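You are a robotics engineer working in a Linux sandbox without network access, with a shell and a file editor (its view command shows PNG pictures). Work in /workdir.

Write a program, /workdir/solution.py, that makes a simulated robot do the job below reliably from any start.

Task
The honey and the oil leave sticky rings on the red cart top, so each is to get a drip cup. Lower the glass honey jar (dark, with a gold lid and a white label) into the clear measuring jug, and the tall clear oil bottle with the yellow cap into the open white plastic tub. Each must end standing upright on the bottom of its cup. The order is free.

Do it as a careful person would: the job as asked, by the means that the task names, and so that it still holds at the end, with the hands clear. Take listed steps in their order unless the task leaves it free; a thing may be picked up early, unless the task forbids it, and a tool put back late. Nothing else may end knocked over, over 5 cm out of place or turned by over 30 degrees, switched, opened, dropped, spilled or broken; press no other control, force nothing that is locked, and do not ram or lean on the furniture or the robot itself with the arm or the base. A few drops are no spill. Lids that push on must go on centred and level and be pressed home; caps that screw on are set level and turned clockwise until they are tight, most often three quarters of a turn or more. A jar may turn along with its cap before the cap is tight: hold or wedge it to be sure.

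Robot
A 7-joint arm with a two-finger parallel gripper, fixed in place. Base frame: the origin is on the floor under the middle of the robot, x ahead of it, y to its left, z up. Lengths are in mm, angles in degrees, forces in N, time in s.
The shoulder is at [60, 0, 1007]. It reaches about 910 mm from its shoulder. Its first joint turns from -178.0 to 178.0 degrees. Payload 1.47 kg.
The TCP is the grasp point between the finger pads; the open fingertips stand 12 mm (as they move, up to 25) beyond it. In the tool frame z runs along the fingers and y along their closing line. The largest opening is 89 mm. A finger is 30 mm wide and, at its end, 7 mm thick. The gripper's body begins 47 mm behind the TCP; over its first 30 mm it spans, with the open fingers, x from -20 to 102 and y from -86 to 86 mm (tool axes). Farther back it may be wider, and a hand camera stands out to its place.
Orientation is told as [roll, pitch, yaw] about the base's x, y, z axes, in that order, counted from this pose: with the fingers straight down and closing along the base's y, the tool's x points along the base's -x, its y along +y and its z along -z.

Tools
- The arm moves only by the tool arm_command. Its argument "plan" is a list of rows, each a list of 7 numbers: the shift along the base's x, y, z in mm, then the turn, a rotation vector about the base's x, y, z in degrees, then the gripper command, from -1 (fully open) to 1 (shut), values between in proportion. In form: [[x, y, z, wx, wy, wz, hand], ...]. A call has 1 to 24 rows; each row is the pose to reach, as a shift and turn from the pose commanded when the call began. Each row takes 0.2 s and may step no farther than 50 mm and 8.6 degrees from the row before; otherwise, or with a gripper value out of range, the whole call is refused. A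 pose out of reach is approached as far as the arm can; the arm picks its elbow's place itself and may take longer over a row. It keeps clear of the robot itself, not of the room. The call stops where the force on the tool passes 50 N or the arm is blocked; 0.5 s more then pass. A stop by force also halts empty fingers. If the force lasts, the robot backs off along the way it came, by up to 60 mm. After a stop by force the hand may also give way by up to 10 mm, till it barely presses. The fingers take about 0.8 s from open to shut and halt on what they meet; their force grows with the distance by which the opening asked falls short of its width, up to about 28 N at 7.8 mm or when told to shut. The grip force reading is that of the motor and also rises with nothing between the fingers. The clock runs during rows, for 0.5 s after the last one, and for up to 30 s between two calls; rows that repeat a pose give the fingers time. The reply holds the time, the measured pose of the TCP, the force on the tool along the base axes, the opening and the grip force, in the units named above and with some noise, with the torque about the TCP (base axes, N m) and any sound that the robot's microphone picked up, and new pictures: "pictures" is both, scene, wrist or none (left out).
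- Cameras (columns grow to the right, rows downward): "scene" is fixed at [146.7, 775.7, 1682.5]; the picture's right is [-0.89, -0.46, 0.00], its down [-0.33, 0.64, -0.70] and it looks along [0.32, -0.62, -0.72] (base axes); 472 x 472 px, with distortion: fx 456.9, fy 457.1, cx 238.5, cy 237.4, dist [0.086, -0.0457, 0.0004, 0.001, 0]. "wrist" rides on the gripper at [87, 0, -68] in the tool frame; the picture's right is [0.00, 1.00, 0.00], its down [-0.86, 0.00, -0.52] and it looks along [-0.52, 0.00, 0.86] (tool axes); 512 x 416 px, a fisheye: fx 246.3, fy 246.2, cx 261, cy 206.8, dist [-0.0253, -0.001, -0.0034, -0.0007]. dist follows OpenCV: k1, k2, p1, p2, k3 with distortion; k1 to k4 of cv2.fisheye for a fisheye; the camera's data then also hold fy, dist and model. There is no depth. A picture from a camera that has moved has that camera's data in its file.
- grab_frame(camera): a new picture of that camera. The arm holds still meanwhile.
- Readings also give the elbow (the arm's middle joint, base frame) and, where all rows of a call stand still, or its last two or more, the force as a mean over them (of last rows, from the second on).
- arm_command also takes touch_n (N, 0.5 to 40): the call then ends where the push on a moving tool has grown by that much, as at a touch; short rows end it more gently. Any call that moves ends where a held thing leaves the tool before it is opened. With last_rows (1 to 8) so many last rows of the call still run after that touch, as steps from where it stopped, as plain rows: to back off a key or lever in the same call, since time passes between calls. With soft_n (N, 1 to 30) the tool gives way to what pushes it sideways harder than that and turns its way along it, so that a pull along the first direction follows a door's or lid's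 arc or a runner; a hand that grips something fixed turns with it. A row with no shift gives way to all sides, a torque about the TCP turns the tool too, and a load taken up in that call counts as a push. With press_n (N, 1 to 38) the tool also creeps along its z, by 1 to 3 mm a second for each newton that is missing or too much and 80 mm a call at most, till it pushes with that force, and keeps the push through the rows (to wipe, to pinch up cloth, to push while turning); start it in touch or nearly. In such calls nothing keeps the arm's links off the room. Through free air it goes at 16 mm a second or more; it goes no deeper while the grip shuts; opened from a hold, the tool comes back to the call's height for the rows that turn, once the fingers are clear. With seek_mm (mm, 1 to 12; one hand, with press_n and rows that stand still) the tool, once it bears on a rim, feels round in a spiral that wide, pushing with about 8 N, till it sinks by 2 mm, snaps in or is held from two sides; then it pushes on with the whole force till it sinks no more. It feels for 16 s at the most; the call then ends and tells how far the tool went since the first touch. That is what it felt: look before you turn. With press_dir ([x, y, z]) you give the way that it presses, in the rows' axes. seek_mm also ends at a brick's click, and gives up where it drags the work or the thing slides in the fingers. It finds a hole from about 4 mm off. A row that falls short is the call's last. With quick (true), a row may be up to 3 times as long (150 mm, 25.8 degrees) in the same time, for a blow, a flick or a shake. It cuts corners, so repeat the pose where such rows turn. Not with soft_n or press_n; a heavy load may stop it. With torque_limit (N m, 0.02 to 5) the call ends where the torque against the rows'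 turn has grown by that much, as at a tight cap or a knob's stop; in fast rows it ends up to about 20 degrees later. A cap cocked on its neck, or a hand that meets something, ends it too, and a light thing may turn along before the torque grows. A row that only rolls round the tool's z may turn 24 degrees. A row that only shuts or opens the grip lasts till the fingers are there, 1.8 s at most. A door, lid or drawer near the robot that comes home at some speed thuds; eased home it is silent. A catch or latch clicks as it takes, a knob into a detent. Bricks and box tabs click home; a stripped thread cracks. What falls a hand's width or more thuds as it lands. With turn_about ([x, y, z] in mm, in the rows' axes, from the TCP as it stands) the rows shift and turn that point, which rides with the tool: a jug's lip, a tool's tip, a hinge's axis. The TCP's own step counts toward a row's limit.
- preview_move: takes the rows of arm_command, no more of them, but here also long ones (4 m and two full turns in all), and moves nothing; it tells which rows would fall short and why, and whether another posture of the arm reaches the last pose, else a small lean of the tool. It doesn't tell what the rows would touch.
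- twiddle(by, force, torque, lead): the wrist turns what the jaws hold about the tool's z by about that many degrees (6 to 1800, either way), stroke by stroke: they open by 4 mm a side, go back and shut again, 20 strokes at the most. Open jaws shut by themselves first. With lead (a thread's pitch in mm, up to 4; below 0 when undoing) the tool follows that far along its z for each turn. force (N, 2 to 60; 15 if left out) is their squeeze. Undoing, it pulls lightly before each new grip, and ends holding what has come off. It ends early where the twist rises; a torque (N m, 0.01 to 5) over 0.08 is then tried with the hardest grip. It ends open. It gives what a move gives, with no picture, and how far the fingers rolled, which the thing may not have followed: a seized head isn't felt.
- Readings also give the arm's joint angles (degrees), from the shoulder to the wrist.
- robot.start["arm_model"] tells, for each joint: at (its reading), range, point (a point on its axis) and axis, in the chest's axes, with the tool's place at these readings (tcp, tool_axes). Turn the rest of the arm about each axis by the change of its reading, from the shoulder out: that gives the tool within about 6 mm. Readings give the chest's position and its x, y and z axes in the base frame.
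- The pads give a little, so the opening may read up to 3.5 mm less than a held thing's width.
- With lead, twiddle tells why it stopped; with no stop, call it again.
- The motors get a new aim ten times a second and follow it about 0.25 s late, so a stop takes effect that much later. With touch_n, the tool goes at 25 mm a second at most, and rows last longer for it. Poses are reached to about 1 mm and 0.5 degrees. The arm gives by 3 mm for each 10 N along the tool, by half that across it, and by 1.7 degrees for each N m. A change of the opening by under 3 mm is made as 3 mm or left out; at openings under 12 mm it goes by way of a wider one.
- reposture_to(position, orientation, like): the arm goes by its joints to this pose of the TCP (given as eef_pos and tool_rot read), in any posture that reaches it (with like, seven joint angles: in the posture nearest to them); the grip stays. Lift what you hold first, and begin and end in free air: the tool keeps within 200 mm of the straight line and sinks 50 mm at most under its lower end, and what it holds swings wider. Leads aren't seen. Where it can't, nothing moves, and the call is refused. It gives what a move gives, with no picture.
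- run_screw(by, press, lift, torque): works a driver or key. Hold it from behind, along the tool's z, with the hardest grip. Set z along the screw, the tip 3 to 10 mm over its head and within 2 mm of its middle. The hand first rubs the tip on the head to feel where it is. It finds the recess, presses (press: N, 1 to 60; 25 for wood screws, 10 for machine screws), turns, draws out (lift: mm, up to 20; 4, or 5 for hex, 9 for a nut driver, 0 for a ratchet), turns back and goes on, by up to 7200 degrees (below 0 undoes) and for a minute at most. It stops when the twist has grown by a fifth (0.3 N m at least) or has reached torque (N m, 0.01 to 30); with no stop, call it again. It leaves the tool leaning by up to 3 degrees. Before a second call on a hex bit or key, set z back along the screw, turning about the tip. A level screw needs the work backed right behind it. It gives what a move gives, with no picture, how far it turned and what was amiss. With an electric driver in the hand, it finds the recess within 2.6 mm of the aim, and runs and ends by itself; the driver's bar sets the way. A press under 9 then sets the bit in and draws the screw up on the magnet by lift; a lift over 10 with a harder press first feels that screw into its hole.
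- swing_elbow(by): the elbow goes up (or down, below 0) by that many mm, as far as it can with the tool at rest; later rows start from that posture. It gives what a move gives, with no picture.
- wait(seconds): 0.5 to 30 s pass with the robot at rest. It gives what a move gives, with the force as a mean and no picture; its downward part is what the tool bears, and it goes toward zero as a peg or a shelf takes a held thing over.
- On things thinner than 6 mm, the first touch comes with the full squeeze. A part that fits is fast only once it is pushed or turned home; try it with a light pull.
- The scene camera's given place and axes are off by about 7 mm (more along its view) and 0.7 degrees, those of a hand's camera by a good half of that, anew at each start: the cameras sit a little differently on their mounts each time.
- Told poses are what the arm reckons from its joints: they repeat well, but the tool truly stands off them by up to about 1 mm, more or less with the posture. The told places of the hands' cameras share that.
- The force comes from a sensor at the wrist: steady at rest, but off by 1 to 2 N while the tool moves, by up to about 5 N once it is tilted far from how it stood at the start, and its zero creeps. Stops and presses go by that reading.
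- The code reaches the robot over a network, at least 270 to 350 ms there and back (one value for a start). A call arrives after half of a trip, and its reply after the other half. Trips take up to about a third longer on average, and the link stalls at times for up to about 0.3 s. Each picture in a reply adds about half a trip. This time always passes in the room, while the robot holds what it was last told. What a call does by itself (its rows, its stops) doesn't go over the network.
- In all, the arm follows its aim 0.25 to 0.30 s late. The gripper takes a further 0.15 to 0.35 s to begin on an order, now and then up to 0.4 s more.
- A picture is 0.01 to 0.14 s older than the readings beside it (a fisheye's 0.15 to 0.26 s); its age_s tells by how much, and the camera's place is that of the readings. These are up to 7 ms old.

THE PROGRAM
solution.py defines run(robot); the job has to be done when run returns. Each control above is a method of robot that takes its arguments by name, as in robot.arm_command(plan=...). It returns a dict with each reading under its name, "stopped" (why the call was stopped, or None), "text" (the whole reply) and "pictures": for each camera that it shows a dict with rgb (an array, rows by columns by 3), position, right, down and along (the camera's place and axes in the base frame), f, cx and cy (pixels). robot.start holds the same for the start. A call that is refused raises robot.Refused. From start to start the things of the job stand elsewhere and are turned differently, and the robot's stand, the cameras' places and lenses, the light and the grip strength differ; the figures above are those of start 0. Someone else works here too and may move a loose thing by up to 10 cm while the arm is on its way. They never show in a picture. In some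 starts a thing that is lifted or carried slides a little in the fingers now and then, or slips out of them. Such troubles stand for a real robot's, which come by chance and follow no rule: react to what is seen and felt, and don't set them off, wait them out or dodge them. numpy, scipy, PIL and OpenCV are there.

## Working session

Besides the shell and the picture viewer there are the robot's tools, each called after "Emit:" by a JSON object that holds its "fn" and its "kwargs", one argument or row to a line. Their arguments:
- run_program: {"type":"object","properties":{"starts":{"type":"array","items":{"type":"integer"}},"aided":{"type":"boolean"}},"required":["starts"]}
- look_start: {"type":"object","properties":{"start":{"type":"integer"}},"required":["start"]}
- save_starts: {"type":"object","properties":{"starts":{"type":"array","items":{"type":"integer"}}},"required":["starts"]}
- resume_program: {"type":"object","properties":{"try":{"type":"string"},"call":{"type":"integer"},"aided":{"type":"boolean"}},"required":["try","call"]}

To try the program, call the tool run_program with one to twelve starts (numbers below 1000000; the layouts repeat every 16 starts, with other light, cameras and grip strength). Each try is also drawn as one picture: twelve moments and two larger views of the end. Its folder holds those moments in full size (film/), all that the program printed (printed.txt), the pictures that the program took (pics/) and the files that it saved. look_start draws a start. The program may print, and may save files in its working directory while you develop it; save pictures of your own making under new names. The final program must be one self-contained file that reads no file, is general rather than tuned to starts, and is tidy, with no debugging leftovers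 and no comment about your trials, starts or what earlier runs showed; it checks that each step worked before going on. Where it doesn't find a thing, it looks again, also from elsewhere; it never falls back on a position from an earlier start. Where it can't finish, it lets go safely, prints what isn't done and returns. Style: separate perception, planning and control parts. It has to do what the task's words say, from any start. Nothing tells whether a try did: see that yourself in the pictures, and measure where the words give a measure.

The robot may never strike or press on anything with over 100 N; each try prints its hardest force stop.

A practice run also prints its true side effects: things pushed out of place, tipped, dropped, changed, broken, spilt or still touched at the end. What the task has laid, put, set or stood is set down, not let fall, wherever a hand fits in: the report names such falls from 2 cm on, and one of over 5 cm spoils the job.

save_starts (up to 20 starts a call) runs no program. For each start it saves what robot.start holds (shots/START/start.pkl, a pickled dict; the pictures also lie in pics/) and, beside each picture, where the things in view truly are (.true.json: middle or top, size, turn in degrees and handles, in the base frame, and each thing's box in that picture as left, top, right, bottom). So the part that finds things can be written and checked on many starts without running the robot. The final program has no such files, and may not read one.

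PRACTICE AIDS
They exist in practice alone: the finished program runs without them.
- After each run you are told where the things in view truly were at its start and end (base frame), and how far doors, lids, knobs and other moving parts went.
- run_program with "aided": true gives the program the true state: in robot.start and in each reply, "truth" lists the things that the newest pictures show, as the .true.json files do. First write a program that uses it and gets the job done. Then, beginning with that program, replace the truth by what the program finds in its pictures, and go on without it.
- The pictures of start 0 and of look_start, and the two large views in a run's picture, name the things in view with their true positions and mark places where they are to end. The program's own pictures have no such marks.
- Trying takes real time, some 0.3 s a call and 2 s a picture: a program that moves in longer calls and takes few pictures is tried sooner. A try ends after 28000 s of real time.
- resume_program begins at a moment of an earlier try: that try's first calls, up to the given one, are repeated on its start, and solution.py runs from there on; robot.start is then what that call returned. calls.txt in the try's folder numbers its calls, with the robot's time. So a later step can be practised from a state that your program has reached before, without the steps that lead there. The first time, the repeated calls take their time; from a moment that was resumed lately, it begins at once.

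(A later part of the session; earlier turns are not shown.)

```bash
cd /workdir; python3 -c "
import json
for i in range(16):
    d={}
    for c in ['scene','wrist']:
        for t in json.load(open(f'shots/{i}/pics/000_{c}.true.json'))['things']:
            d.setdefault(t['name'],[t,''])[1]+=c[0]
    print(i)
    for n,(t,c) in sorted(d.items()):
        if i==1 or n in ('honey jar','measuring jug','sunflower oil bottle','water tub','ladle'): print('   ',n,c,t.get('centre'),t.get('size'),t.get('yaw'),t.get('foot_top_z'),t.get('handles',''))
"; cat shots/1/pics/000_scene.true.json
```

```text
0
    honey jar sw [597.0, 50.0, 908.0] [70.0, 70.0, 96.0] -99.0 [860.0, 956.0] 
    measuring jug sw [405.0, 105.0, 932.0] [173.0, 120.0, 145.0] 145.0 [860.0, 1005.0] [[339.0, 152.0, 940.0]]
    sunflower oil bottle sw [457.0, 594.0, 993.0] [82.0, 82.0, 265.0] -123.0 [860.0, 1125.0] 
    water tub sw [400.0, 371.0, 910.0] [116.0, 113.0, 100.0] -144.0 [860.0, 960.0] 
1
    honey jar sw [517.0, 11.0, 908.0] [70.0, 70.0, 96.0] 7.0 [860.0, 956.0] 
    ladle sw [659.0, 137.0, 1046.0] [311.0, 72.0, 51.0] -95.0 [1015.0, 1077.0] 
    lid sw [517.0, 11.0, 952.0] [60.0, 59.0, 14.0] 7.0 [945.0, 959.0] 
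    measuring jug sw [369.0, 85.0, 932.0] [173.0, 120.0, 145.0] -151.0 [860.0, 1005.0] [[298.0, 47.0, 940.0]]
    paper tray sssssswwwwww [531.0, 465.0, 981.0] [100.0, 180.0, 8.0] -41.0 [977.0, 985.0] 
    paper tray pack sw [531.0, 465.0, 940.0] [96.0, 176.0, 54.0] -41.0 [913.0, 967.0] 
    sunflower oil bottle sw [355.0, 545.0, 993.0] [82.0, 82.0, 265.0] 10.0 [860.0, 1125.0] 
    thermostat dial sw [631.0, 87.0, 933.0] None None None [[628.0, 85.0, 933.0]]
    water tub sw [300.0, 352.0, 910.0] [116.0, 113.0, 100.0] -41.0 [860.0, 960.0] 
    yellow oil cap sw [355.0, 545.0, 1122.0] [32.0, 32.0, 16.0] 10.0 [1114.0, 1129.0] 
2
    honey jar sw [539.0, -127.0, 908.0] [70.0, 70.0, 96.0] -61.0 [860.0, 956.0] 
    ladle sw [695.0, 101.0, 1046.0] [311.0, 72.0, 51.0] -95.0 [1015.0, 1077.0] 
    measuring jug sw [428.0, 104.0, 932.0] [173.0, 120.0, 145.0] 70.0 [860.0, 1005.0] [[455.0, 179.0, 940.0]]
    sunflower oil bottle sw [409.0, 492.0, 993.0] [82.0, 82.0, 265.0] 164.0 [860.0, 1125.0] 
    water tub sw [194.0, 264.0, 910.0] [116.0, 113.0, 100.0] -20.0 [860.0, 960.0] 
3
    honey jar sw [698.0, -54.0, 908.0] [70.0, 70.0, 96.0] -155.0 [860.0, 956.0] 
    measuring jug sw [434.0, 176.0, 932.0] [173.0, 120.0, 145.0] 119.0 [860.0, 1005.0] [[395.0, 246.0, 940.0]]
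    sunflower oil bottle sw [439.0, 502.0, 993.0] [82.0, 82.0, 265.0] 36.0 [860.0, 1125.0] 
    water tub sw [291.0, 335.0, 910.0] [116.0, 113.0, 100.0] -6.0 [860.0, 960.0] 
4
    honey jar sw [753.0, -74.0, 908.0] [70.0, 70.0, 96.0] 48.0 [860.0, 956.0] 
    measuring jug sw [357.0, 171.0, 932.0] [173.0, 120.0, 145.0] -131.0 [860.0, 1005.0] [[305.0, 110.0, 940.0]]
    sunflower oil bottle sw [409.0, 452.0, 993.0] [82.0, 82.0, 265.0] -92.0 [860.0, 1125.0] 
    water tub sw [261.0, 347.0, 910.0] [116.0, 113.0, 100.0] -165.0 [860.0, 960.0] 
5
    honey jar sw [552.0, 4.0, 908.0] [70.0, 70.0, 96.0] -155.0 [860.0, 956.0] 
    ladle sw [659.0, 137.0, 1046.0] [311.0, 72.0, 51.0] -95.0 [1015.0, 1077.0] 
    measuring jug sw [357.0, 121.0, 932.0] [173.0, 120.0, 145.0] 169.0 [860.0, 1005.0] [[278.0, 137.0, 940.0]]
    sunflower oil bottle sw [355.0, 487.0, 993.0] [82.0, 82.0, 265.0] 12.0 [860.0, 1125.0] 
    water tub sw [221.0, 292.0, 910.0] [116.0, 113.0, 100.0] 74.0 [860.0, 960.0] 
6
    honey jar sw [574.0, 89.0, 908.0] [70.0, 70.0, 96.0] -3.0 [860.0, 956.0] 
    measuring jug sw [414.0, 175.0, 932.0] [173.0, 120.0, 145.0] 42.0 [860.0, 1005.0] [[474.0, 229.0, 940.0]]
    sunflower oil bottle sw [437.0, 526.0, 993.0] [82.0, 82.0, 265.0] -146.0 [860.0, 1125.0] 
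    water tub sw [283.0, 290.0, 910.0] [116.0, 113.0, 100.0] -117.0 [860.0, 960.0] 
7
    honey jar sw [548.0, -50.0, 908.0] [70.0, 70.0, 96.0] -10.0 [860.0, 956.0] 
    ladle sw [730.0, 137.0, 1046.0] [311.0, 72.0, 51.0] -95.0 [1015.0, 1077.0] 
    measuring jug sw [460.0, 204.0, 932.0] [173.0, 120.0, 145.0] 115.0 [860.0, 1005.0] [[426.0, 277.0, 940.0]]
    sunflower oil bottle sw [445.0, 550.0, 993.0] [82.0, 82.0, 265.0] -59.0 [860.0, 1125.0] 
    water tub sw [351.0, 391.0, 910.0] [116.0, 113.0, 100.0] -4.0 [860.0, 960.0] 
8
    honey jar sw [601.0, -152.0, 908.0] [70.0, 70.0, 96.0] -143.0 [860.0, 956.0] 
    ladle sw [694.0, 102.0, 1046.0] [311.0, 72.0, 51.0] -95.0 [1015.0, 1077.0] 
    measuring jug sw [473.0, 110.0, 932.0] [173.0, 120.0, 145.0] 41.0 [860.0, 1005.0] [[533.0, 163.0, 940.0]]
    sunflower oil bottle sw [384.0, 455.0, 993.0] [82.0, 82.0, 265.0] 45.0 [860.0, 1125.0] 
    water tub sw [262.0, 313.0, 910.0] [116.0, 113.0, 100.0] -95.0 [860.0, 960.0] 
9
    honey jar sw [578.0, -148.0, 908.0] [70.0, 70.0, 96.0] 56.0 [860.0, 956.0] 
    ladle sw [694.0, 102.0, 1046.0] [311.0, 72.0, 51.0] -95.0 [1015.0, 1077.0] 
    measuring jug sw [398.0, 149.0, 932.0] [173.0, 120.0, 145.0] 67.0 [860.0, 1005.0] [[429.0, 223.0, 940.0]]
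    sunflower oil bottle sw [354.0, 401.0, 993.0] [82.0, 82.0, 265.0] -120.0 [860.0, 1125.0] 
    water tub sw [216.0, 250.0, 910.0] [116.0, 113.0, 100.0] 110.0 [860.0, 960.0] 
10
    honey jar sw [648.0, -158.0, 908.0] [70.0, 70.0, 96.0] 149.0 [860.0, 956.0] 
    measuring jug sw [458.0, 155.0, 932.0] [173.0, 120.0, 145.0] 57.0 [860.0, 1005.0] [[502.0, 222.0, 940.0]]
    sunflower oil bottle sw [481.0, 575.0, 993.0] [82.0, 82.0, 265.0] -164.0 [860.0, 1125.0] 
    water tub sw [348.0, 412.0, 910.0] [116.0, 113.0, 100.0] -106.0 [860.0, 960.0] 
11
    honey jar sw [400.0, -654.0, 908.0] [70.0, 70.0, 96.0] -126.0 [860.0, 956.0] 
    measuring jug sw [337.0, -200.0, 932.0] [173.0, 120.0, 145.0] 11.0 [860.0, 1005.0] [[416.0, -185.0, 940.0]]
    sunflower oil bottle sw [634.0, 25.0, 993.0] [82.0, 82.0, 265.0] -149.0 [860.0, 1125.0] 
    water tub sw [337.0, -9.0, 910.0] [116.0, 113.0, 100.0] -100.0 [860.0, 960.0] 
12
    honey jar sw [590.0, -62.0, 908.0] [70.0, 70.0, 96.0] 158.0 [860.0, 956.0] 
    measuring jug sw [368.0, 203.0, 932.0] [173.0, 120.0, 145.0] 70.0 [860.0, 1005.0] [[395.0, 278.0, 940.0]]
    sunflower oil bottle sw [428.0, 496.0, 993.0] [82.0, 82.0, 265.0] -106.0 [860.0, 1125.0] 
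    water tub sw [243.0, 355.0, 910.0] [116.0, 113.0, 100.0] 46.0 [860.0, 960.0] 
13
    honey jar sw [542.0, -59.0, 908.0] [70.0, 70.0, 96.0] 38.0 [860.0, 956.0] 
    measuring jug sw [433.0, 102.0, 932.0] [173.0, 120.0, 145.0] -116.0 [860.0, 1005.0] [[398.0, 29.0, 940.0]]
    sunflower oil bottle sw [440.0, 516.0, 993.0] [82.0, 82.0, 265.0] -152.0 [860.0, 1125.0] 
    water tub sw [319.0, 309.0, 910.0] [116.0, 113.0, 100.0] 117.0 [860.0, 960.0] 
14
    honey jar sw [694.0, -85.0, 908.0] [70.0, 70.0, 96.0] 31.0 [860.0, 956.0] 
    ladle sw [659.0, 137.0, 1046.0] [311.0, 72.0, 51.0] -95.0 [1015.0, 1077.0] 
    measuring jug sw [359.0, 151.0, 932.0] [173.0, 120.0, 145.0] 128.0 [860.0, 1005.0] [[309.0, 215.0, 940.0]]
    sunflower oil bottle sw [382.0, 569.0, 993.0] [82.0, 82.0, 265.0] -96.0 [860.0, 1125.0] 
    water tub sw [218.0, 314.0, 910.0] [116.0, 113.0, 100.0] 48.0 [860.0, 960.0] 
15
    honey jar sw [571.0, 26.0, 908.0] [70.0, 70.0, 96.0] 115.0 [860.0, 956.0] 
    ladle sw [694.0, 102.0, 1046.0] [311.0, 72.0, 51.0] -95.0 [1015.0, 1077.0] 
    measuring jug sw [377.0, 151.0, 932.0] [173.0, 120.0, 145.0] -106.0 [860.0, 1005.0] [[355.0, 74.0, 940.0]]
    sunflower oil bottle sw [395.0, 455.0, 993.0] [82.0, 82.0, 265.0] -170.0 [860.0, 1125.0] 
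    water tub sw [274.0, 347.0, 910.0] [116.0, 113.0, 100.0] 36.0 [860.0, 960.0] 
{"time_s": 0.0, "things": [{"name": "honey jar", "centre": [517.0, 11.0, 908.0], "size": [70.0, 70.0, 96.0], "yaw": 7.0, "tilt": 0, "foot_top_z": [860.0, 956.0], "box": [307, 381, 359, 440]}, {"name": "measuring jug", "centre": [369.0, 85.0, 932.0], "size": [173.0, 120.0, 145.0], "yaw": -151.0, "tilt": 0, "foot_top_z": [860.0, 1005.0], "handles": [[298.0, 47.0, 940.0]], "box": [195, 275, 303, 385]}, {"name": "sunflower oil bottle", "centre": [355.0, 545.0, 993.0], "size": [82.0, 82.0, 265.0], "yaw": 10.0, "tilt": 0, "foot_top_z": [860.0, 1125.0], "box": [271, 122, 312, 222]}, {"name": "water tub", "centre": [300.0, 352.0, 910.0], "size": [116.0, 113.0, 100.0], "yaw": -41.0, "tilt": 0, "foot_top_z": [860.0, 960.0], "box": [219, 207, 275, 276]}, {"name": "yellow oil cap", "centre": [355.0, 545.0, 1122.0], "size": [32.0, 32.0, 16.0], "yaw": 10.0, "tilt": 0, "foot_top_z": [1114.0, 1129.0]}, {"name": "ladle", "centre": [659.0, 137.0, 1046.0], "size": [311.0, 72.0, 51.0], "yaw": -95.0, "tilt": 3, "foot_top_z": [1015.0, 1077.0], "box": [431, 221, 480, 388]}, {"name": "paper tray", "centre": [531.0, 465.0, 981.0], "size": [100.0, 180.0, 8.0], "yaw": -41.0, "tilt": 0, "foot_top_z": [977.0, 985.0], "box": [322, 177, 413, 224]}, {"name": "paper tray", "centre": [531.0, 465.0, 979.0], "size": [100.0, 180.0, 8.0], "yaw": -41.0, "tilt": 0, "foot_top_z": [975.0, 983.0], "box": [320, 195, 414, 225]}, {"name": "paper tray", "centre": [531.0, 465.0, 977.0], "size": [100.0, 180.0, 8.0], "yaw": -41.0, "tilt": 0, "foot_top_z": [973.0, 981.0], "box": [324, 198, 414, 225]}, {"name": "paper tray", "centre": [531.0, 465.0, 975.0], "size": [100.0, 180.0, 8.0], "yaw": -41.0, "tilt": 0, "foot_top_z": [971.0, 979.0], "box":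 [320, 200, 411, 226]}, {"name": "paper tray", "centre": [531.0, 465.0, 973.0], "size": [100.0, 180.0, 8.0], "yaw": -41.0, "tilt": 0, "foot_top_z": [969.0, 977.0], "box": [320, 199, 413, 227]}, {"name": "paper tray", "centre": [531.0, 465.0, 971.0], "size": [100.0, 180.0, 8.0], "yaw": -41.0, "tilt": 0, "foot_top_z": [967.0, 975.0], "box": [319, 201, 413, 227]}, {"name": "lid", "centre": [517.0, 11.0, 952.0], "size": [60.0, 59.0, 14.0], "yaw": 7.0, "tilt": 0, "foot_top_z": [945.0, 959.0], "box": [316, 364, 357, 403]}, {"name": "paper tray pack", "centre": [531.0, 465.0, 940.0], "size": [96.0, 176.0, 54.0], "yaw": -41.0, "tilt": 0, "foot_top_z": [913.0, 967.0], "box": [319, 204, 411, 249]}, {"name": "thermostat dial", "centre": [631.0, 87.0, 933.0], "handles": [[628.0, 85.0, 933.0]], "moves": "turns", "axis": [0.71, 0.71, 0.0], "pivot": [640.0, 96.0, 933.0], "now": 0.0, "shut_open": [0.0, 240.0], "box": [402, 355, 427, 380]}]}
```

View /workdir/w/wrist0.png

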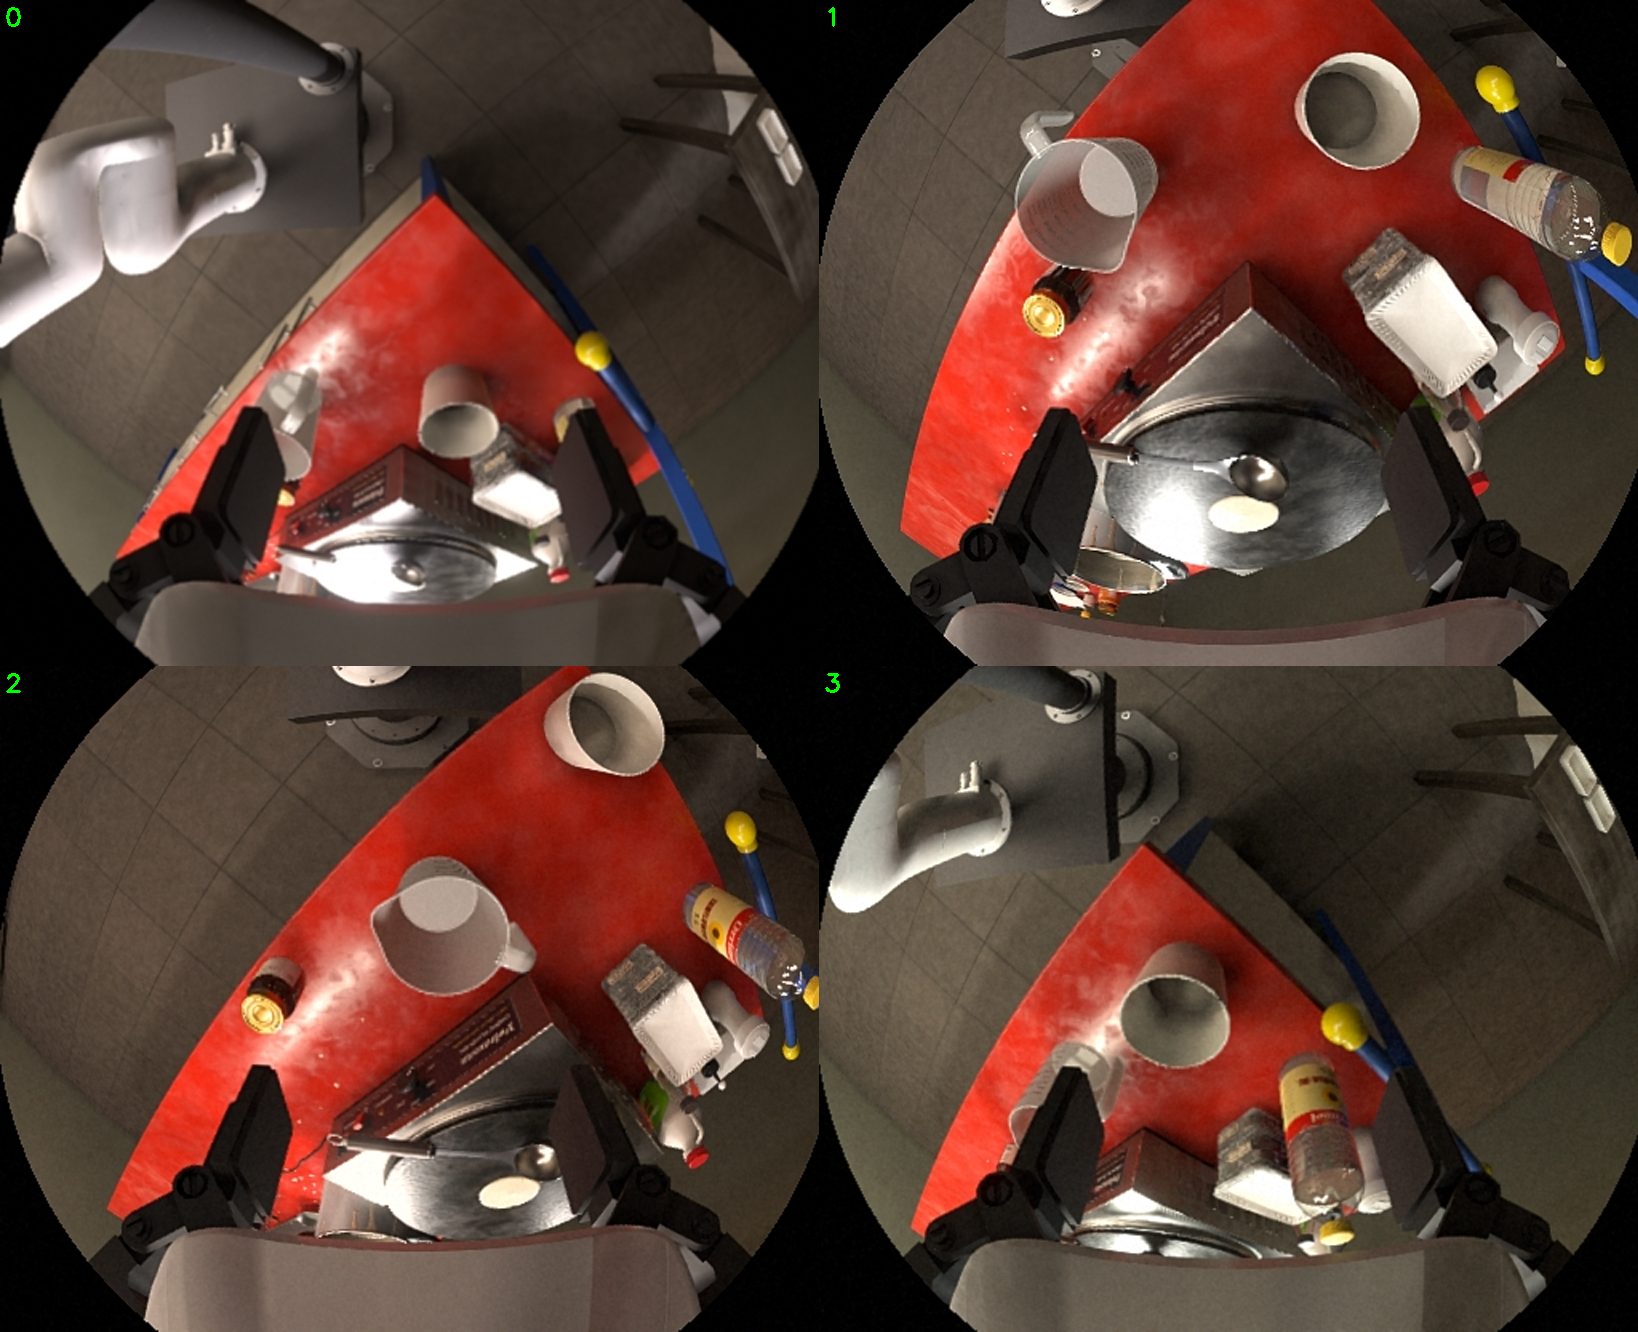

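```bash
cd /workdir; python3 -c "
import pickle, numpy as np
for i in range(16):
    s=pickle.load(open(f'shots/{i}/start.pkl','rb'))
    w=s['pictures']['wrist']
    print(i,s['eef_pos'],s['joint angles'],s['elbow'],np.round(w['position']-s['eef_pos'],1),w['along'],w['f'],w['cx'],w['cy'],w['dist'])
"
```

```text
0 [75.3, 311.2, 1291.4] [81.5, -15.2, 4.0, 75.9, 1.1, 119.2, -94.2] [52.8, -25.0, 1304.0] [-86.6  -0.6  66.8] [ 0.518   0.0015 -0.8553] 246.3 261.0 206.8 [-0.0253 -0.001  -0.0034 -0.0007]
1 [399.1, 234.2, 1261.7] [19.0, 0.3, 15.8, 66.0, -0.1, 113.8, -145.4] [103.8, 29.9, 1299.9] [-87.4  -0.1  66.7] [ 5.166e-01 -2.000e-04 -8.562e-01] 246.3 261.0 206.8 [-0.0253 -0.001  -0.0034 -0.0007]
2 [375.4, 64.8, 1262.7] [85.8, -30.4, -41.3, 82.5, -22.6, 119.2, -142.9] [85.8, -116.9, 1279.9] [-86.5  -0.7  66.6] [ 5.182e-01 -4.000e-04 -8.552e-01] 246.3 261.0 206.8 [-0.0253 -0.001  -0.0034 -0.0007]
3 [150.9, 399.5, 1219.0] [75.9, -5.9, 1.2, 81.2, 0.1, 104.7, -102.9] [63.9, 22.0, 1304.0] [-86.6  -0.9  66.8] [ 0.5183  0.0016 -0.8552] 246.3 261.0 206.8 [-0.0253 -0.001  -0.0034 -0.0007]
4 [322.5, 221.1, 1258.8] [41.9, -14.0, -1.4, 81.7, -0.4, 112.4, -139.6] [46.0, -13.9, 1303.9] [-87.1   0.2  66.5] [ 5.168e-01  6.000e-04 -8.561e-01] 246.3 261.0 206.8 [-0.0253 -0.001  -0.0034 -0.0007]
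5 [391.2, -13.6, 1224.9] [-96.8, -46.5, 43.1, 89.9, 35.8, 122.1, 136.8] [117.9, 180.9, 1236.0] [-85.9   0.6  66.5] [ 5.186e-01  5.000e-04 -8.551e-01] 246.3 261.0 206.8 [-0.0253 -0.001  -0.0034 -0.0007]
6 [197.2, 253.0, 1305.0] [60.9, -17.0, 0.4, 74.6, 0.1, 122.5, -118.6] [42.0, -31.1, 1303.1] [-85.7  -0.5  66.6] [ 0.5171 -0.0017 -0.8559] 246.3 261.0 206.8 [-0.0253 -0.001  -0.0034 -0.0007]
7 [391.4, -18.5, 1223.0] [-97.2, -46.6, 43.1, 90.5, 35.6, 121.6, 136.0] [119.0, 180.9, 1236.0] [-87.1   0.5  66.6] [ 5.168e-01  6.000e-04 -8.561e-01] 246.3 261.0 206.8 [-0.0253 -0.001  -0.0034 -0.0007]
8 [369.1, -5.2, 1196.2] [-97.8, -56.6, 38.5, 99.4, 38.6, 123.6, 129.6] [122.1, 216.1, 1202.1] [-86.2  -0.7  66.9] [ 5.172e-01  7.000e-04 -8.559e-01] 246.3 261.0 206.8 [-0.0253 -0.001  -0.0034 -0.0007]
9 [298.5, 117.3, 1215.3] [63.1, -35.8, -19.3, 103.8, -11.9, 110.1, -136.9] [15.8, -125.1, 1274.0] [-89.4  -0.1  65.8] [ 5.162e-01 -7.000e-04 -8.564e-01] 246.3 261.0 206.8 [-0.0253 -0.001  -0.0034 -0.0007]
10 [304.4, -100.6, 1313.3] [-39.1, -20.0, 9.7, 74.5, 4.0, 125.1, 152.3] [26.1, 39.0, 1300.0] [-86.    0.   66.9] [ 0.5169 -0.002  -0.8561] 246.3 261.0 206.8 [-0.0253 -0.001  -0.0034 -0.0007]
11 [153.7, -360.5, 1233.0] [-74.1, -11.8, -1.0, 84.6, -0.3, 107.1, 104.7] [57.1, 8.0, 1305.1] [-85.9   0.   66.6] [ 5.175e-01  7.000e-04 -8.556e-01] 246.3 261.0 206.8 [-0.0253 -0.001  -0.0034 -0.0007]
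12 [189.5, 316.1, 1267.1] [66.9, -13.3, 0.7, 79.4, 0.1, 113.9, -112.4] [53.0, -15.1, 1304.0] [-86.4  -0.6  66.8] [ 0.5161 -0.0014 -0.8566] 246.3 261.0 206.8 [-0.0253 -0.001  -0.0034 -0.0007]
13 [199.6, 309.7, 1286.2] [66.3, -10.8, -0.4, 73.1, -0.1, 117.7, -114.2] [58.9, -2.9, 1305.0] [-87.   -0.3  66.8] [ 0.5165  0.0022 -0.8563] 246.3 261.0 206.8 [-0.0253 -0.001  -0.0034 -0.0007]
14 [391.5, 12.3, 1252.4] [-96.4, -43.7, 43.7, 82.0, 36.4, 126.5, 142.0] [115.9, 170.0, 1245.0] [-86.1   0.3  66.9] [ 5.181e-01 -7.000e-04 -8.554e-01] 246.3 261.0 206.8 [-0.0253 -0.001  -0.0034 -0.0007]
15 [384.5, 76.3, 1250.5] [89.9, -31.4, -43.4, 84.5, -24.0, 117.3, -140.5] [96.0, -120.1, 1277.0] [-86.9   1.   66.9] [ 0.5199 -0.0023 -0.8542] 246.3 261.0 206.8 [-0.0253 -0.001  -0.0034 -0.0007]
```

Emit:
{"fn": "save_starts", "kwargs": {
  "starts": [16,17,18,19,20,27,32,33,43,1003,5011,77777]
}}

```text
shots/16: start.pkl, pics/000_scene.true.json, pics/000_wrist.true.json
shots/17: start.pkl, pics/000_scene.true.json, pics/000_wrist.true.json
shots/18: start.pkl, pics/000_scene.true.json, pics/000_wrist.true.json
shots/19: start.pkl, pics/000_scene.true.json, pics/000_wrist.true.json
shots/20: start.pkl, pics/000_scene.true.json, pics/000_wrist.true.json
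shots/27: start.pkl, pics/000_scene.true.json, pics/000_wrist.true.json
shots/32: start.pkl, pics/000_scene.true.json, pics/000_wrist.true.json
shots/33: start.pkl, pics/000_scene.true.json, pics/000_wrist.true.json
start 43: the simulator could not run this start; take another
start 1003: the simulator could not run this start; take another
shots/5011: start.pkl, pics/000_scene.true.json, pics/000_wrist.true.json
shots/77777: start.pkl, pics/000_scene.true.json, pics/000_wrist.true.json
```

```bash
cd /workdir; python3 -c "
import pickle, numpy as np, json, cv2
L=[0,16,32,1,17,33,77777,2,18,3,19,5011,4,20,11,27]
ims=[]
for i in L:
    s=pickle.load(open(f'shots/{i}/start.pkl','rb'))
    w=s['pictures']['wrist'];sc=s['pictures']['scene']
    print(i,i%16,s['eef_pos'],w['f'],w['cx'],w['cy'],w['dist'],w['rgb'].shape,sc['position'],sc['f'],sc['rgb'].shape)
    print('     ',[(t['name'][:5],t['centre'],t['yaw']) for t in json.load(open(f'shots/{i}/pics/000_scene.true.json'))['things'][:4]])
    im=w['rgb'][:,:,::-1].copy(); cv2.putText(im,str(i),(5,25),0,0.8,(0,255,0),2); ims.append(cv2.resize(im,None,fx=.8,fy=.8,interpolation=cv2.INTER_AREA))
cv2.imwrite('w/a.png',np.vstack([np.hstack(ims[i:i+4]) for i in range(0,16,4)]))
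"
```

```text
0 0 [75.3, 311.2, 1291.4] 246.3 261.0 206.8 [-0.0253 -0.001  -0.0034 -0.0007] (416, 512, 3) [ 146.7  775.7 1682.5] 456.9 (472, 472, 3)
      [('honey', [597.0, 50.0, 908.0], -99.0), ('measu', [405.0, 105.0, 932.0], 145.0), ('sunfl', [457.0, 594.0, 993.0], -123.0), ('water', [400.0, 371.0, 910.0], -144.0)]
16 0 [391.6, 12.2, 1261.4] 246.3 261.0 206.8 [-0.0253 -0.001  -0.0034 -0.0007] (416, 512, 3) [ 193.9  888.1 1579. ] 496.2 (472, 472, 3)
      [('honey', [597.0, 50.0, 908.0], -99.0), ('measu', [405.0, 105.0, 932.0], 145.0), ('sunfl', [457.0, 594.0, 993.0], -123.0), ('water', [400.0, 371.0, 910.0], -144.0)]
32 0 [177.3, 266.9, 1313.3] 246.3 261.0 206.8 [-0.0253 -0.001  -0.0034 -0.0007] (416, 512, 3) [ 112.7  859.5 1572.1] 498.1 (472, 472, 3)
      [('honey', [597.0, 50.0, 908.0], -99.0), ('measu', [405.0, 105.0, 932.0], 145.0), ('sunfl', [457.0, 594.0, 993.0], -123.0), ('water', [400.0, 371.0, 910.0], -144.0)]
1 1 [399.1, 234.2, 1261.7] 246.3 261.0 206.8 [-0.0253 -0.001  -0.0034 -0.0007] (416, 512, 3) [ 492.7 -465.2 1558.2] 511.9 (472, 472, 3)
      [('honey', [517.0, 11.0, 908.0], 7.0), ('measu', [369.0, 85.0, 932.0], -151.0), ('sunfl', [355.0, 545.0, 993.0], 10.0), ('water', [300.0, 352.0, 910.0], -41.0)]
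17 1 [209.2, 243.1, 1314.7] 246.3 261.0 206.8 [-0.0253 -0.001  -0.0034 -0.0007] (416, 512, 3) [ 587.7 -380.6 1636.9] 487.3 (472, 472, 3)
      [('honey', [517.0, 11.0, 908.0], 7.0), ('measu', [369.0, 85.0, 932.0], -151.0), ('sunfl', [355.0, 545.0, 993.0], 10.0), ('water', [300.0, 352.0, 910.0], -41.0)]
33 1 [383.5, 261.8, 1195.7] 246.3 261.0 206.8 [-0.0253 -0.001  -0.0034 -0.0007] (416, 512, 3) [ 286.8 -465.7 1579. ] 556.8 (472, 472, 3)
      [('honey', [517.0, 11.0, 908.0], 7.0), ('measu', [369.0, 85.0, 932.0], -151.0), ('sunfl', [355.0, 545.0, 993.0], 10.0), ('water', [300.0, 352.0, 910.0], -41.0)]
77777 1 [336.5, 116.3, 1247.6] 246.3 261.0 206.8 [-0.0253 -0.001  -0.0034 -0.0007] (416, 512, 3) [1049.  -474.3 1761.4] 624.4 (472, 472, 3)
      [('honey', [517.0, 11.0, 908.0], 7.0), ('measu', [369.0, 85.0, 932.0], -151.0), ('sunfl', [355.0, 545.0, 993.0], 10.0), ('water', [300.0, 352.0, 910.0], -41.0)]
2 2 [375.4, 64.8, 1262.7] 246.3 261.0 206.8 [-0.0253 -0.001  -0.0034 -0.0007] (416, 512, 3) [  347.8 -1124.6  2166.4] 624.4 (472, 472, 3)
      [('honey', [539.0, -127.0, 908.0], -61.0), ('measu', [428.0, 104.0, 932.0], 70.0), ('sunfl', [409.0, 492.0, 993.0], 164.0), ('water', [194.0, 264.0, 910.0], -20.0)]
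18 2 [316.3, 230.7, 1260.7] 246.3 261.0 206.8 [-0.0253 -0.001  -0.0034 -0.0007] (416, 512, 3) [ 242.3 -536.4 1680.8] 582.1 (472, 472, 3)
      [('honey', [539.0, -127.0, 908.0], -61.0), ('measu', [428.0, 104.0, 932.0], 71.0), ('sunfl', [409.0, 492.0, 993.0], 164.0), ('water', [194.0, 264.0, 910.0], -20.0)]
3 3 [150.9, 399.5, 1219.0] 246.3 261.0 206.8 [-0.0253 -0.001  -0.0034 -0.0007] (416, 512, 3) [ 560.2  163.  1972.1] 417.0 (472, 472, 3)
      [('honey', [698.0, -54.0, 908.0], -155.0), ('measu', [434.0, 176.0, 932.0], 119.0), ('sunfl', [439.0, 502.0, 993.0], 36.0), ('water', [291.0, 335.0, 910.0], -6.0)]
19 3 [125.1, 394.8, 1236.7] 246.3 261.0 206.8 [-0.0253 -0.001  -0.0034 -0.0007] (416, 512, 3) [ 607.7  482.5 1916.5] 376.9 (472, 472, 3)
      [('honey', [698.0, -54.0, 908.0], -155.0), ('measu', [434.0, 176.0, 932.0], 119.0), ('sunfl', [439.0, 502.0, 993.0], 36.0), ('water', [291.0, 335.0, 910.0], -6.0)]
5011 3 [235.4, 312.6, 1245.7] 246.3 261.0 206.8 [-0.0253 -0.001  -0.0034 -0.0007] (416, 512, 3) [ 673.5  136.  1974.8] 436.3 (472, 472, 3)
      [('honey', [698.0, -54.0, 908.0], -155.0), ('measu', [434.0, 176.0, 932.0], 119.0), ('sunfl', [439.0, 502.0, 993.0], 36.0), ('water', [291.0, 335.0, 910.0], -6.0)]
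4 4 [322.5, 221.1, 1258.8] 246.3 261.0 206.8 [-0.0253 -0.001  -0.0034 -0.0007] (416, 512, 3) [ 334.8  218.5 2003. ] 335.7 (472, 472, 3)
      [('honey', [753.0, -74.0, 908.0], 48.0), ('measu', [357.0, 171.0, 932.0], -131.0), ('sunfl', [409.0, 452.0, 993.0], -92.0), ('water', [261.0, 347.0, 910.0], -165.0)]
20 4 [298.1, 116.7, 1286.8] 246.3 261.0 206.8 [-0.0253 -0.001  -0.0034 -0.0007] (416, 512, 3) [ 610.2  264.6 1992.5] 399.2 (472, 472, 3)
      [('honey', [753.0, -74.0, 908.0], 48.0), ('measu', [357.0, 171.0, 932.0], -131.0), ('sunfl', [409.0, 452.0, 993.0], -92.0), ('water', [261.0, 347.0, 910.0], -165.0)]
11 11 [153.7, -360.5, 1233.0] 246.3 261.0 206.8 [-0.0253 -0.001  -0.0034 -0.0007] (416, 512, 3) [-372.2 -543.5 1587.3] 415.3 (472, 472, 3)
      [('honey', [400.0, -654.0, 908.0], -126.0), ('measu', [337.0, -200.0, 932.0], 11.0), ('sunfl', [634.0, 25.0, 993.0], -149.0), ('water', [337.0, -9.0, 910.0], -100.0)]
27 11 [152.3, -437.0, 1196.6] 246.3 261.0 206.8 [-0.0253 -0.001  -0.0034 -0.0007] (416, 512, 3) [ 170.2  373.2 1746.7] 478.7 (472, 472, 3)
      [('honey', [400.0, -654.0, 908.0], -126.0), ('measu', [337.0, -200.0, 932.0], 11.0), ('sunfl', [634.0, 25.0, 993.0], -149.0), ('water', [337.0, -9.0, 910.0], -100.0)]
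```

View /workdir/w/a.png

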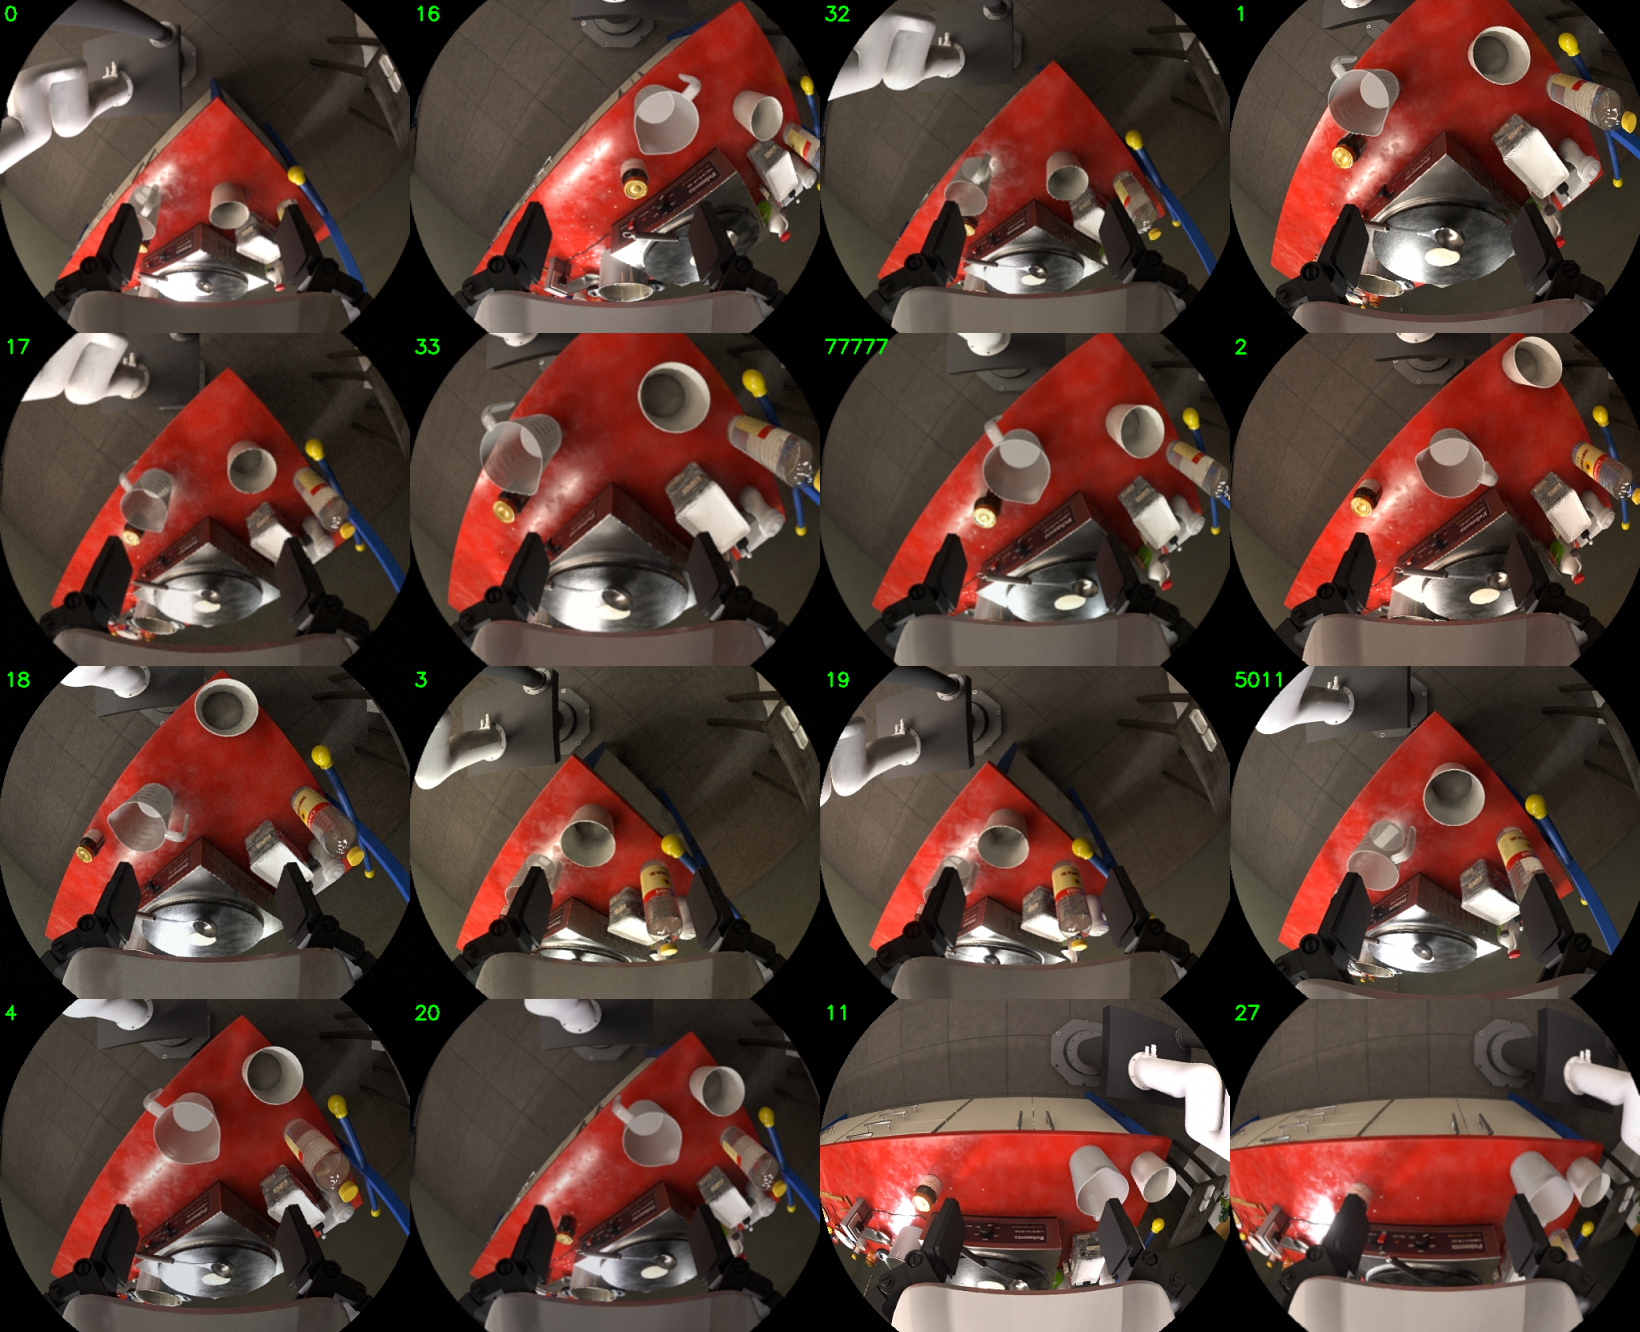

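```bash
mkdir -p /workdir/dev; cd /workdir/dev; cat > base.py <<'EOF'
import numpy as np, cv2, pickle, os, time
from scipy.spatial.transform import Rotation as Rot

R_DOWN = np.diag([-1.0, 1.0, -1.0])
SHOULDER = np.array([60.0, 0.0, 1007.0])

def rot(axis, deg):
    return Rot.from_euler(axis, deg, degrees=True).as_matrix()

def tool_axes(heading, lean=0.0, spin=0.0):
    """Fingers lean toward heading; the camera is on the heading's side at spin 0."""
    return rot('z', heading) @ rot('y', -lean) @ rot('z', 180 + spin) @ R_DOWN

def rpy(R):
    return Rot.from_matrix(R @ R_DOWN.T).as_euler('xyz', degrees=True)

def azimuth(p):
    return np.degrees(np.arctan2(p[1] - SHOULDER[1], p[0] - SHOULDER[0]))

def grip_for(gap):
    return float(np.clip(1 - 2 * gap / 89.0, -1, 1))

class Arm:
    def __init__(s, robot):
        s.robot = robot; s.r = robot.start; s.grip = -1.0; s.log = []; s.truth = {}
        s.note(robot.start)
    def note(s, r):
        s.r = r
        for t in r.get('truth', []) or []:
            s.truth[t['name']] = t
        if r.get('pictures'):
            s.log.append({k: v for k, v in r.items()})
        return r
    @property
    def p(s): return np.array(s.r['eef_pos'], float)
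    @property
    def R(s): return Rot.from_euler('xyz', s.r['tool_rot'], degrees=True).as_matrix() @ R_DOWN
    def show(s, tag):
        r = s.r
        print(tag, 't', r['t'], r['eef_pos'], r['tool_rot'], 'F', r['ft_force'], 'T', r['wrist_torque'], 'gap', r['finger_gap'], r['grasp_force'], 'q', r['joint angles'], r['stopped'])
    def move(s, p, R=None, step=30.0, turn=7.0, **kw):
        R = s.R if R is None else R
        while True:
            d = np.asarray(p, float) - s.p
            w = Rot.from_matrix(R @ s.R.T).as_rotvec(degrees=True)
            n = int(max(1, np.ceil(np.linalg.norm(d) / step), np.ceil(np.linalg.norm(w) / turn)))
            rows = [[*(d * k / n), *(w * k / n), s.grip] for k in range(1, min(n, 24) + 1)]
            s.note(s.robot.arm_command(plan=[[float(x) for x in r] for r in rows], **kw))
            if n <= 24 or s.r['stopped']:
                return s.r
    def hand(s, g, rows=1, **kw):
        s.grip = g
        return s.note(s.robot.arm_command(plan=[[0, 0, 0, 0, 0, 0, g]] * rows, **kw))
    def look(s, cam='wrist'):
        r = s.robot.grab_frame(camera=cam)
        for t in r.get('truth', []) or []:
            s.truth[t['name']] = t
        d = dict(s.r); d.update(r); s.log.append(d)
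        return r
    def save(s, name='log.pkl'):
        pickle.dump(s.log, open(name, 'wb'))
EOF
cat > e1.py <<'EOF'
def run(robot):
    a = Arm(robot)
    print(os.getcwd(), list(robot.start.keys()))
    T = a.truth
    jar = np.array(T['honey jar']['centre']); jug = np.array(T['measuring jug']['centre'])
    a.move([a.p[0], a.p[1], 1280]); a.show('up')
    az = azimuth(jug)
    p = SHOULDER + [300 * np.cos(np.radians(az)), 300 * np.sin(np.radians(az)), 260]
    r = a.note(robot.reposture_to(position=list(p), orientation=list(rpy(tool_axes(az, 20))), like=[az, -20, 0, 100, 0, 80, 0])); a.show('rep')
    print(r['text'])
    r = a.look(); print(r.keys(), r['text'])
    a.look('scene')
    print(robot.preview_move(plan=[[600, 0, 0, 0, 0, 0, -1]]))
    R = tool_axes(azimuth(jar), 0, 90)
    a.move([jar[0], jar[1], 1150], R); a.show('over jar'); a.look()
    a.move([jar[0], jar[1], 1020], R); a.show('over jar'); a.look()
    a.hand(grip_for(76)); a.show('pre')
    a.move([jar[0], jar[1], 968], R, step=15); a.show('at jar'); a.look()
    a.hand(1.0); a.show('grip'); a.look(); a.look('scene')
    a.note(robot.wait(seconds=0.5)); a.show('wait')
    a.move([jar[0], jar[1], 990], R, step=10); a.show('lift')
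    a.note(robot.wait(seconds=0.5)); a.show('wait')
    a.move([jar[0], jar[1], 1135], R, step=25); a.show('lift'); a.look()
    hd = T['measuring jug']['yaw']
    R = tool_axes(hd + 180, 0, 0)
    a.move([jug[0], jug[1], 1135], R, step=25); a.show('over jug'); a.look(); a.look('scene')
    a.move([jug[0], jug[1], 1010], R, step=15, touch_n=4); a.show('in jug'); a.look()
    for z in np.arange(990, 964, -2.0):
        a.move([jug[0], jug[1], z], R, step=4); a.note(robot.wait(seconds=0.5)); a.show('down')
        if a.r['ft_force'][2] > 3: break
    a.look(); a.look('scene')
    for gap in (62, 66, 70):
        a.hand(grip_for(gap)); a.show('open'); a.look()
    a.hand(grip_for(64))
    a.move([jug[0], jug[1], 1100], R, step=10); a.show('out'); a.look(); a.look('scene')
    a.save()
EOF
cat base.py e1.py > ../solution.py
```

```text
(no output)
```

Emit:
{"fn": "run_program", "kwargs": {
  "starts": [1],
  "aided": true
}}

```text
start 1: the program ran to its end; ended at 78 s after 57 calls; force stops 0; side effects: none; picture: runs/003_start1/film.png
truly, at the start (base frame, mm): honey jar middle [517.0, 11.0, 908.0], turned 7.0 degrees; measuring jug middle [369.0, 85.0, 932.0], turned -151.0 degrees; sunflower oil bottle middle [355.0, 545.0, 993.0], turned 10.0 degrees; water tub middle [300.0, 352.0, 910.0], turned -41.0 degrees; yellow oil cap middle [355.0, 545.0, 1122.0], turned 10.0 degrees; ladle middle [659.0, 137.0, 1046.0], turned -95.0 degrees; paper tray middle [531.0, 465.0, 981.0], turned -41.0 degrees; paper tray middle [531.0, 465.0, 979.0], turned -41.0 degrees; paper tray middle [531.0, 465.0, 977.0], turned -41.0 degrees; paper tray middle [531.0, 465.0, 975.0], turned -41.0 degrees; paper tray middle [531.0, 465.0, 973.0], turned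 -41.0 degrees; paper tray middle [531.0, 465.0, 971.0], turned -41.0 degrees; lid middle [517.0, 11.0, 952.0], turned 7.0 degrees; paper tray pack middle [531.0, 465.0, 940.0], turned -41.0 degrees; thermostat dial middle [631.0, 87.0, 933.0], turned to 0.0 degrees (shut 0.0, open 240.0)
truly, at the end (base frame, mm): honey jar middle [370.0, 85.0, 912.0], turned -50.0 degrees; measuring jug middle [367.0, 84.0, 932.0], turned -152.0 degrees; sunflower oil bottle middle [355.0, 545.0, 993.0], turned 10.0 degrees; water tub middle [300.0, 352.0, 910.0], turned -41.0 degrees; lid middle [370.0, 85.0, 956.0], turned -50.0 degrees; ladle middle [659.0, 137.0, 1046.0], turned -95.0 degrees; thermostat dial middle [631.0, 87.0, 933.0], turned to 0.0 degrees (shut 0.0, open 240.0); griddle power switch middle [717.0, 11.0, 934.0], turned to -14.0 degrees (shut -14.0, open 14.0); paper tray middle [531.0, 465.0, 981.0], turned -41.0 degrees; paper tray middle [531.0, 465.0, 979.0], turned -41.0 degrees; paper tray middle [531.0, 465.0, 977.0], turned -41.0 degrees; paper tray middle [531.0, 465.0, 975.0], turned -41.0 degrees; paper tray middle [531.0, 465.0, 973.0], turned -41.0 degrees; paper tray middle [531.0, 465.0, 971.0], turned -41.0 degrees; paper tray pack middle [531.0, 465.0, 940.0], turned -41.0 degrees
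truly, parts that move: thermostat dial turns from 0 (shut) to 240 (open) degrees: 0 at the start, 0 to 0 on the way, 0 at the end; griddle power switch turns from -14 (shut) to 14 (open) degrees: -14 at the start, -14 to -14 on the way, -14 at the end
.0] T [-0.01, 0.03, 0.0] gap 58.8 20.3 q [23.9, -28.6, -5.9, 115.9, -2.9, 92.9, -10.7] None
in jug t 36.6 [369.0, 84.3, 1010.1] [0.1, -0.1, -150.9] F [0.1, -0.1, -4.7] T [0.02, 0.01, 0.0] gap 58.8 20.0 q [22.9, -31.0, -6.2, 138.2, -3.5, 72.8, -10.4] None
down t 40.6 [369.7, 85.3, 990.6] [0.3, 0.3, -151.0] F [-0.2, 0.0, -4.7] T [0.01, -0.02, 0.0] gap 58.8 19.7 q [22.8, -30.8, -6.1, 141.4, -3.6, 69.0, -10.2] None
down t 43.1 [368.7, 85.2, 987.8] [-0.4, -0.1, -151.5] F [0.2, -0.1, -4.8] T [0.02, 0.03, 0.0] gap 58.8 20.4 q [22.7, -30.5, -6.4, 141.5, -3.1, 69.0, -10.2] None
down t 45.6 [368.8, 85.1, 985.5] [0.1, -0.2, -151.0] F [0.1, -0.1, -4.9] T [0.01, 0.01, 0.0] gap 58.5 19.4 q [22.8, -30.4, -6.2, 141.8, -3.5, 68.6, -10.3] None
down t 48.1 [368.7, 85.0, 984.0] [0.3, 0.3, -151.0] F [-0.1, 0.1, -4.9] T [-0.02, -0.03, 0.0] gap 58.5 19.7 q [22.7, -30.8, -6.2, 142.5, -3.6, 67.9, -10.3] None
down t 50.5 [369.7, 85.1, 982.2] [-0.4, -0.1, -151.0] F [0.0, -0.1, -4.8] T [0.01, -0.02, 0.01] gap 58.5 19.9 q [22.8, -30.1, -6.6, 142.1, -3.2, 68.0, -10.7] None
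down t 53.0 [368.9, 84.8, 980.3] [0.0, -0.1, -150.7] F [0.0, -0.3, -4.8] T [0.04, -0.01, 0.0] gap 58.5 19.7 q [22.8, -30.2, -6.4, 142.6, -3.5, 67.7, -10.7] None
down t 55.5 [368.9, 84.8, 977.4] [0.1, 0.4, -151.2] F [0.0, -0.3, -4.9] T [0.05, 0.0, 0.0] gap 58.5 19.4 q [22.6, -30.6, -6.3, 143.4, -3.5, 66.7, -10.2] None
down t 57.9 [368.9, 84.8, 976.5] [0.0, -0.2, -150.7] F [0.1, 0.1, -4.3] T [-0.02, -0.02, 0.01] gap 58.5 20.0 q [22.7, -30.0, -6.4, 143.1, -3.5, 67.0, -10.7] None
down t 60.4 [369.2, 85.1, 975.4] [0.2, -0.2, -151.2] F [0.4, 1.3, 0.6] T [-0.12, 0.01, 0.01] gap 58.5 19.8 q [22.6, -29.9, -6.2, 143.1, -3.6, 66.9, -10.1] None
down t 62.8 [369.7, 85.3, 975.3] [0.2, 0.5, -151.2] F [-0.8, 0.5, 7.3] T [-0.19, 0.01, -0.01] gap 58.5 19.6 q [22.6, -30.4, -6.2, 143.6, -3.5, 66.1, -10.2] None
open t 66.8 [369.7, 85.4, 976.5] [0.3, 0.2, -151.2] F [0.6, 0.3, 2.8] T [-0.02, 0.01, -0.01] gap 62.1 0.4 q [22.6, -30.2, -6.1, 143.2, -3.6, 66.7, -10.1] None
open t 68.8 [369.8, 85.5, 976.7] [0.3, 0.1, -151.2] F [0.3, 0.3, 3.6] T [-0.03, 0.04, -0.01] gap 63.2 0.1 q [22.6, -30.1, -6.1, 143.1, -3.6, 66.8, -10.1] None
open t 70.8 [370.3, 85.5, 978.3] [0.3, 0.1, -151.2] F [0.1, 0.1, 4.3] T [0.02, -0.02, -0.01] gap 66.8 0.1 q [22.6, -30.1, -6.1, 142.9, -3.6, 66.9, -10.1] None
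out t 76.7 [367.9, 84.7, 1093.3] [-0.3, -0.3, -150.7] F [0.1, -0.1, 0.0] T [0.01, 0.01, -0.01] gap 64.4 0.2 q [22.6, -30.4, -5.3, 124.2, -2.5, 86.5, -11.2] None
```

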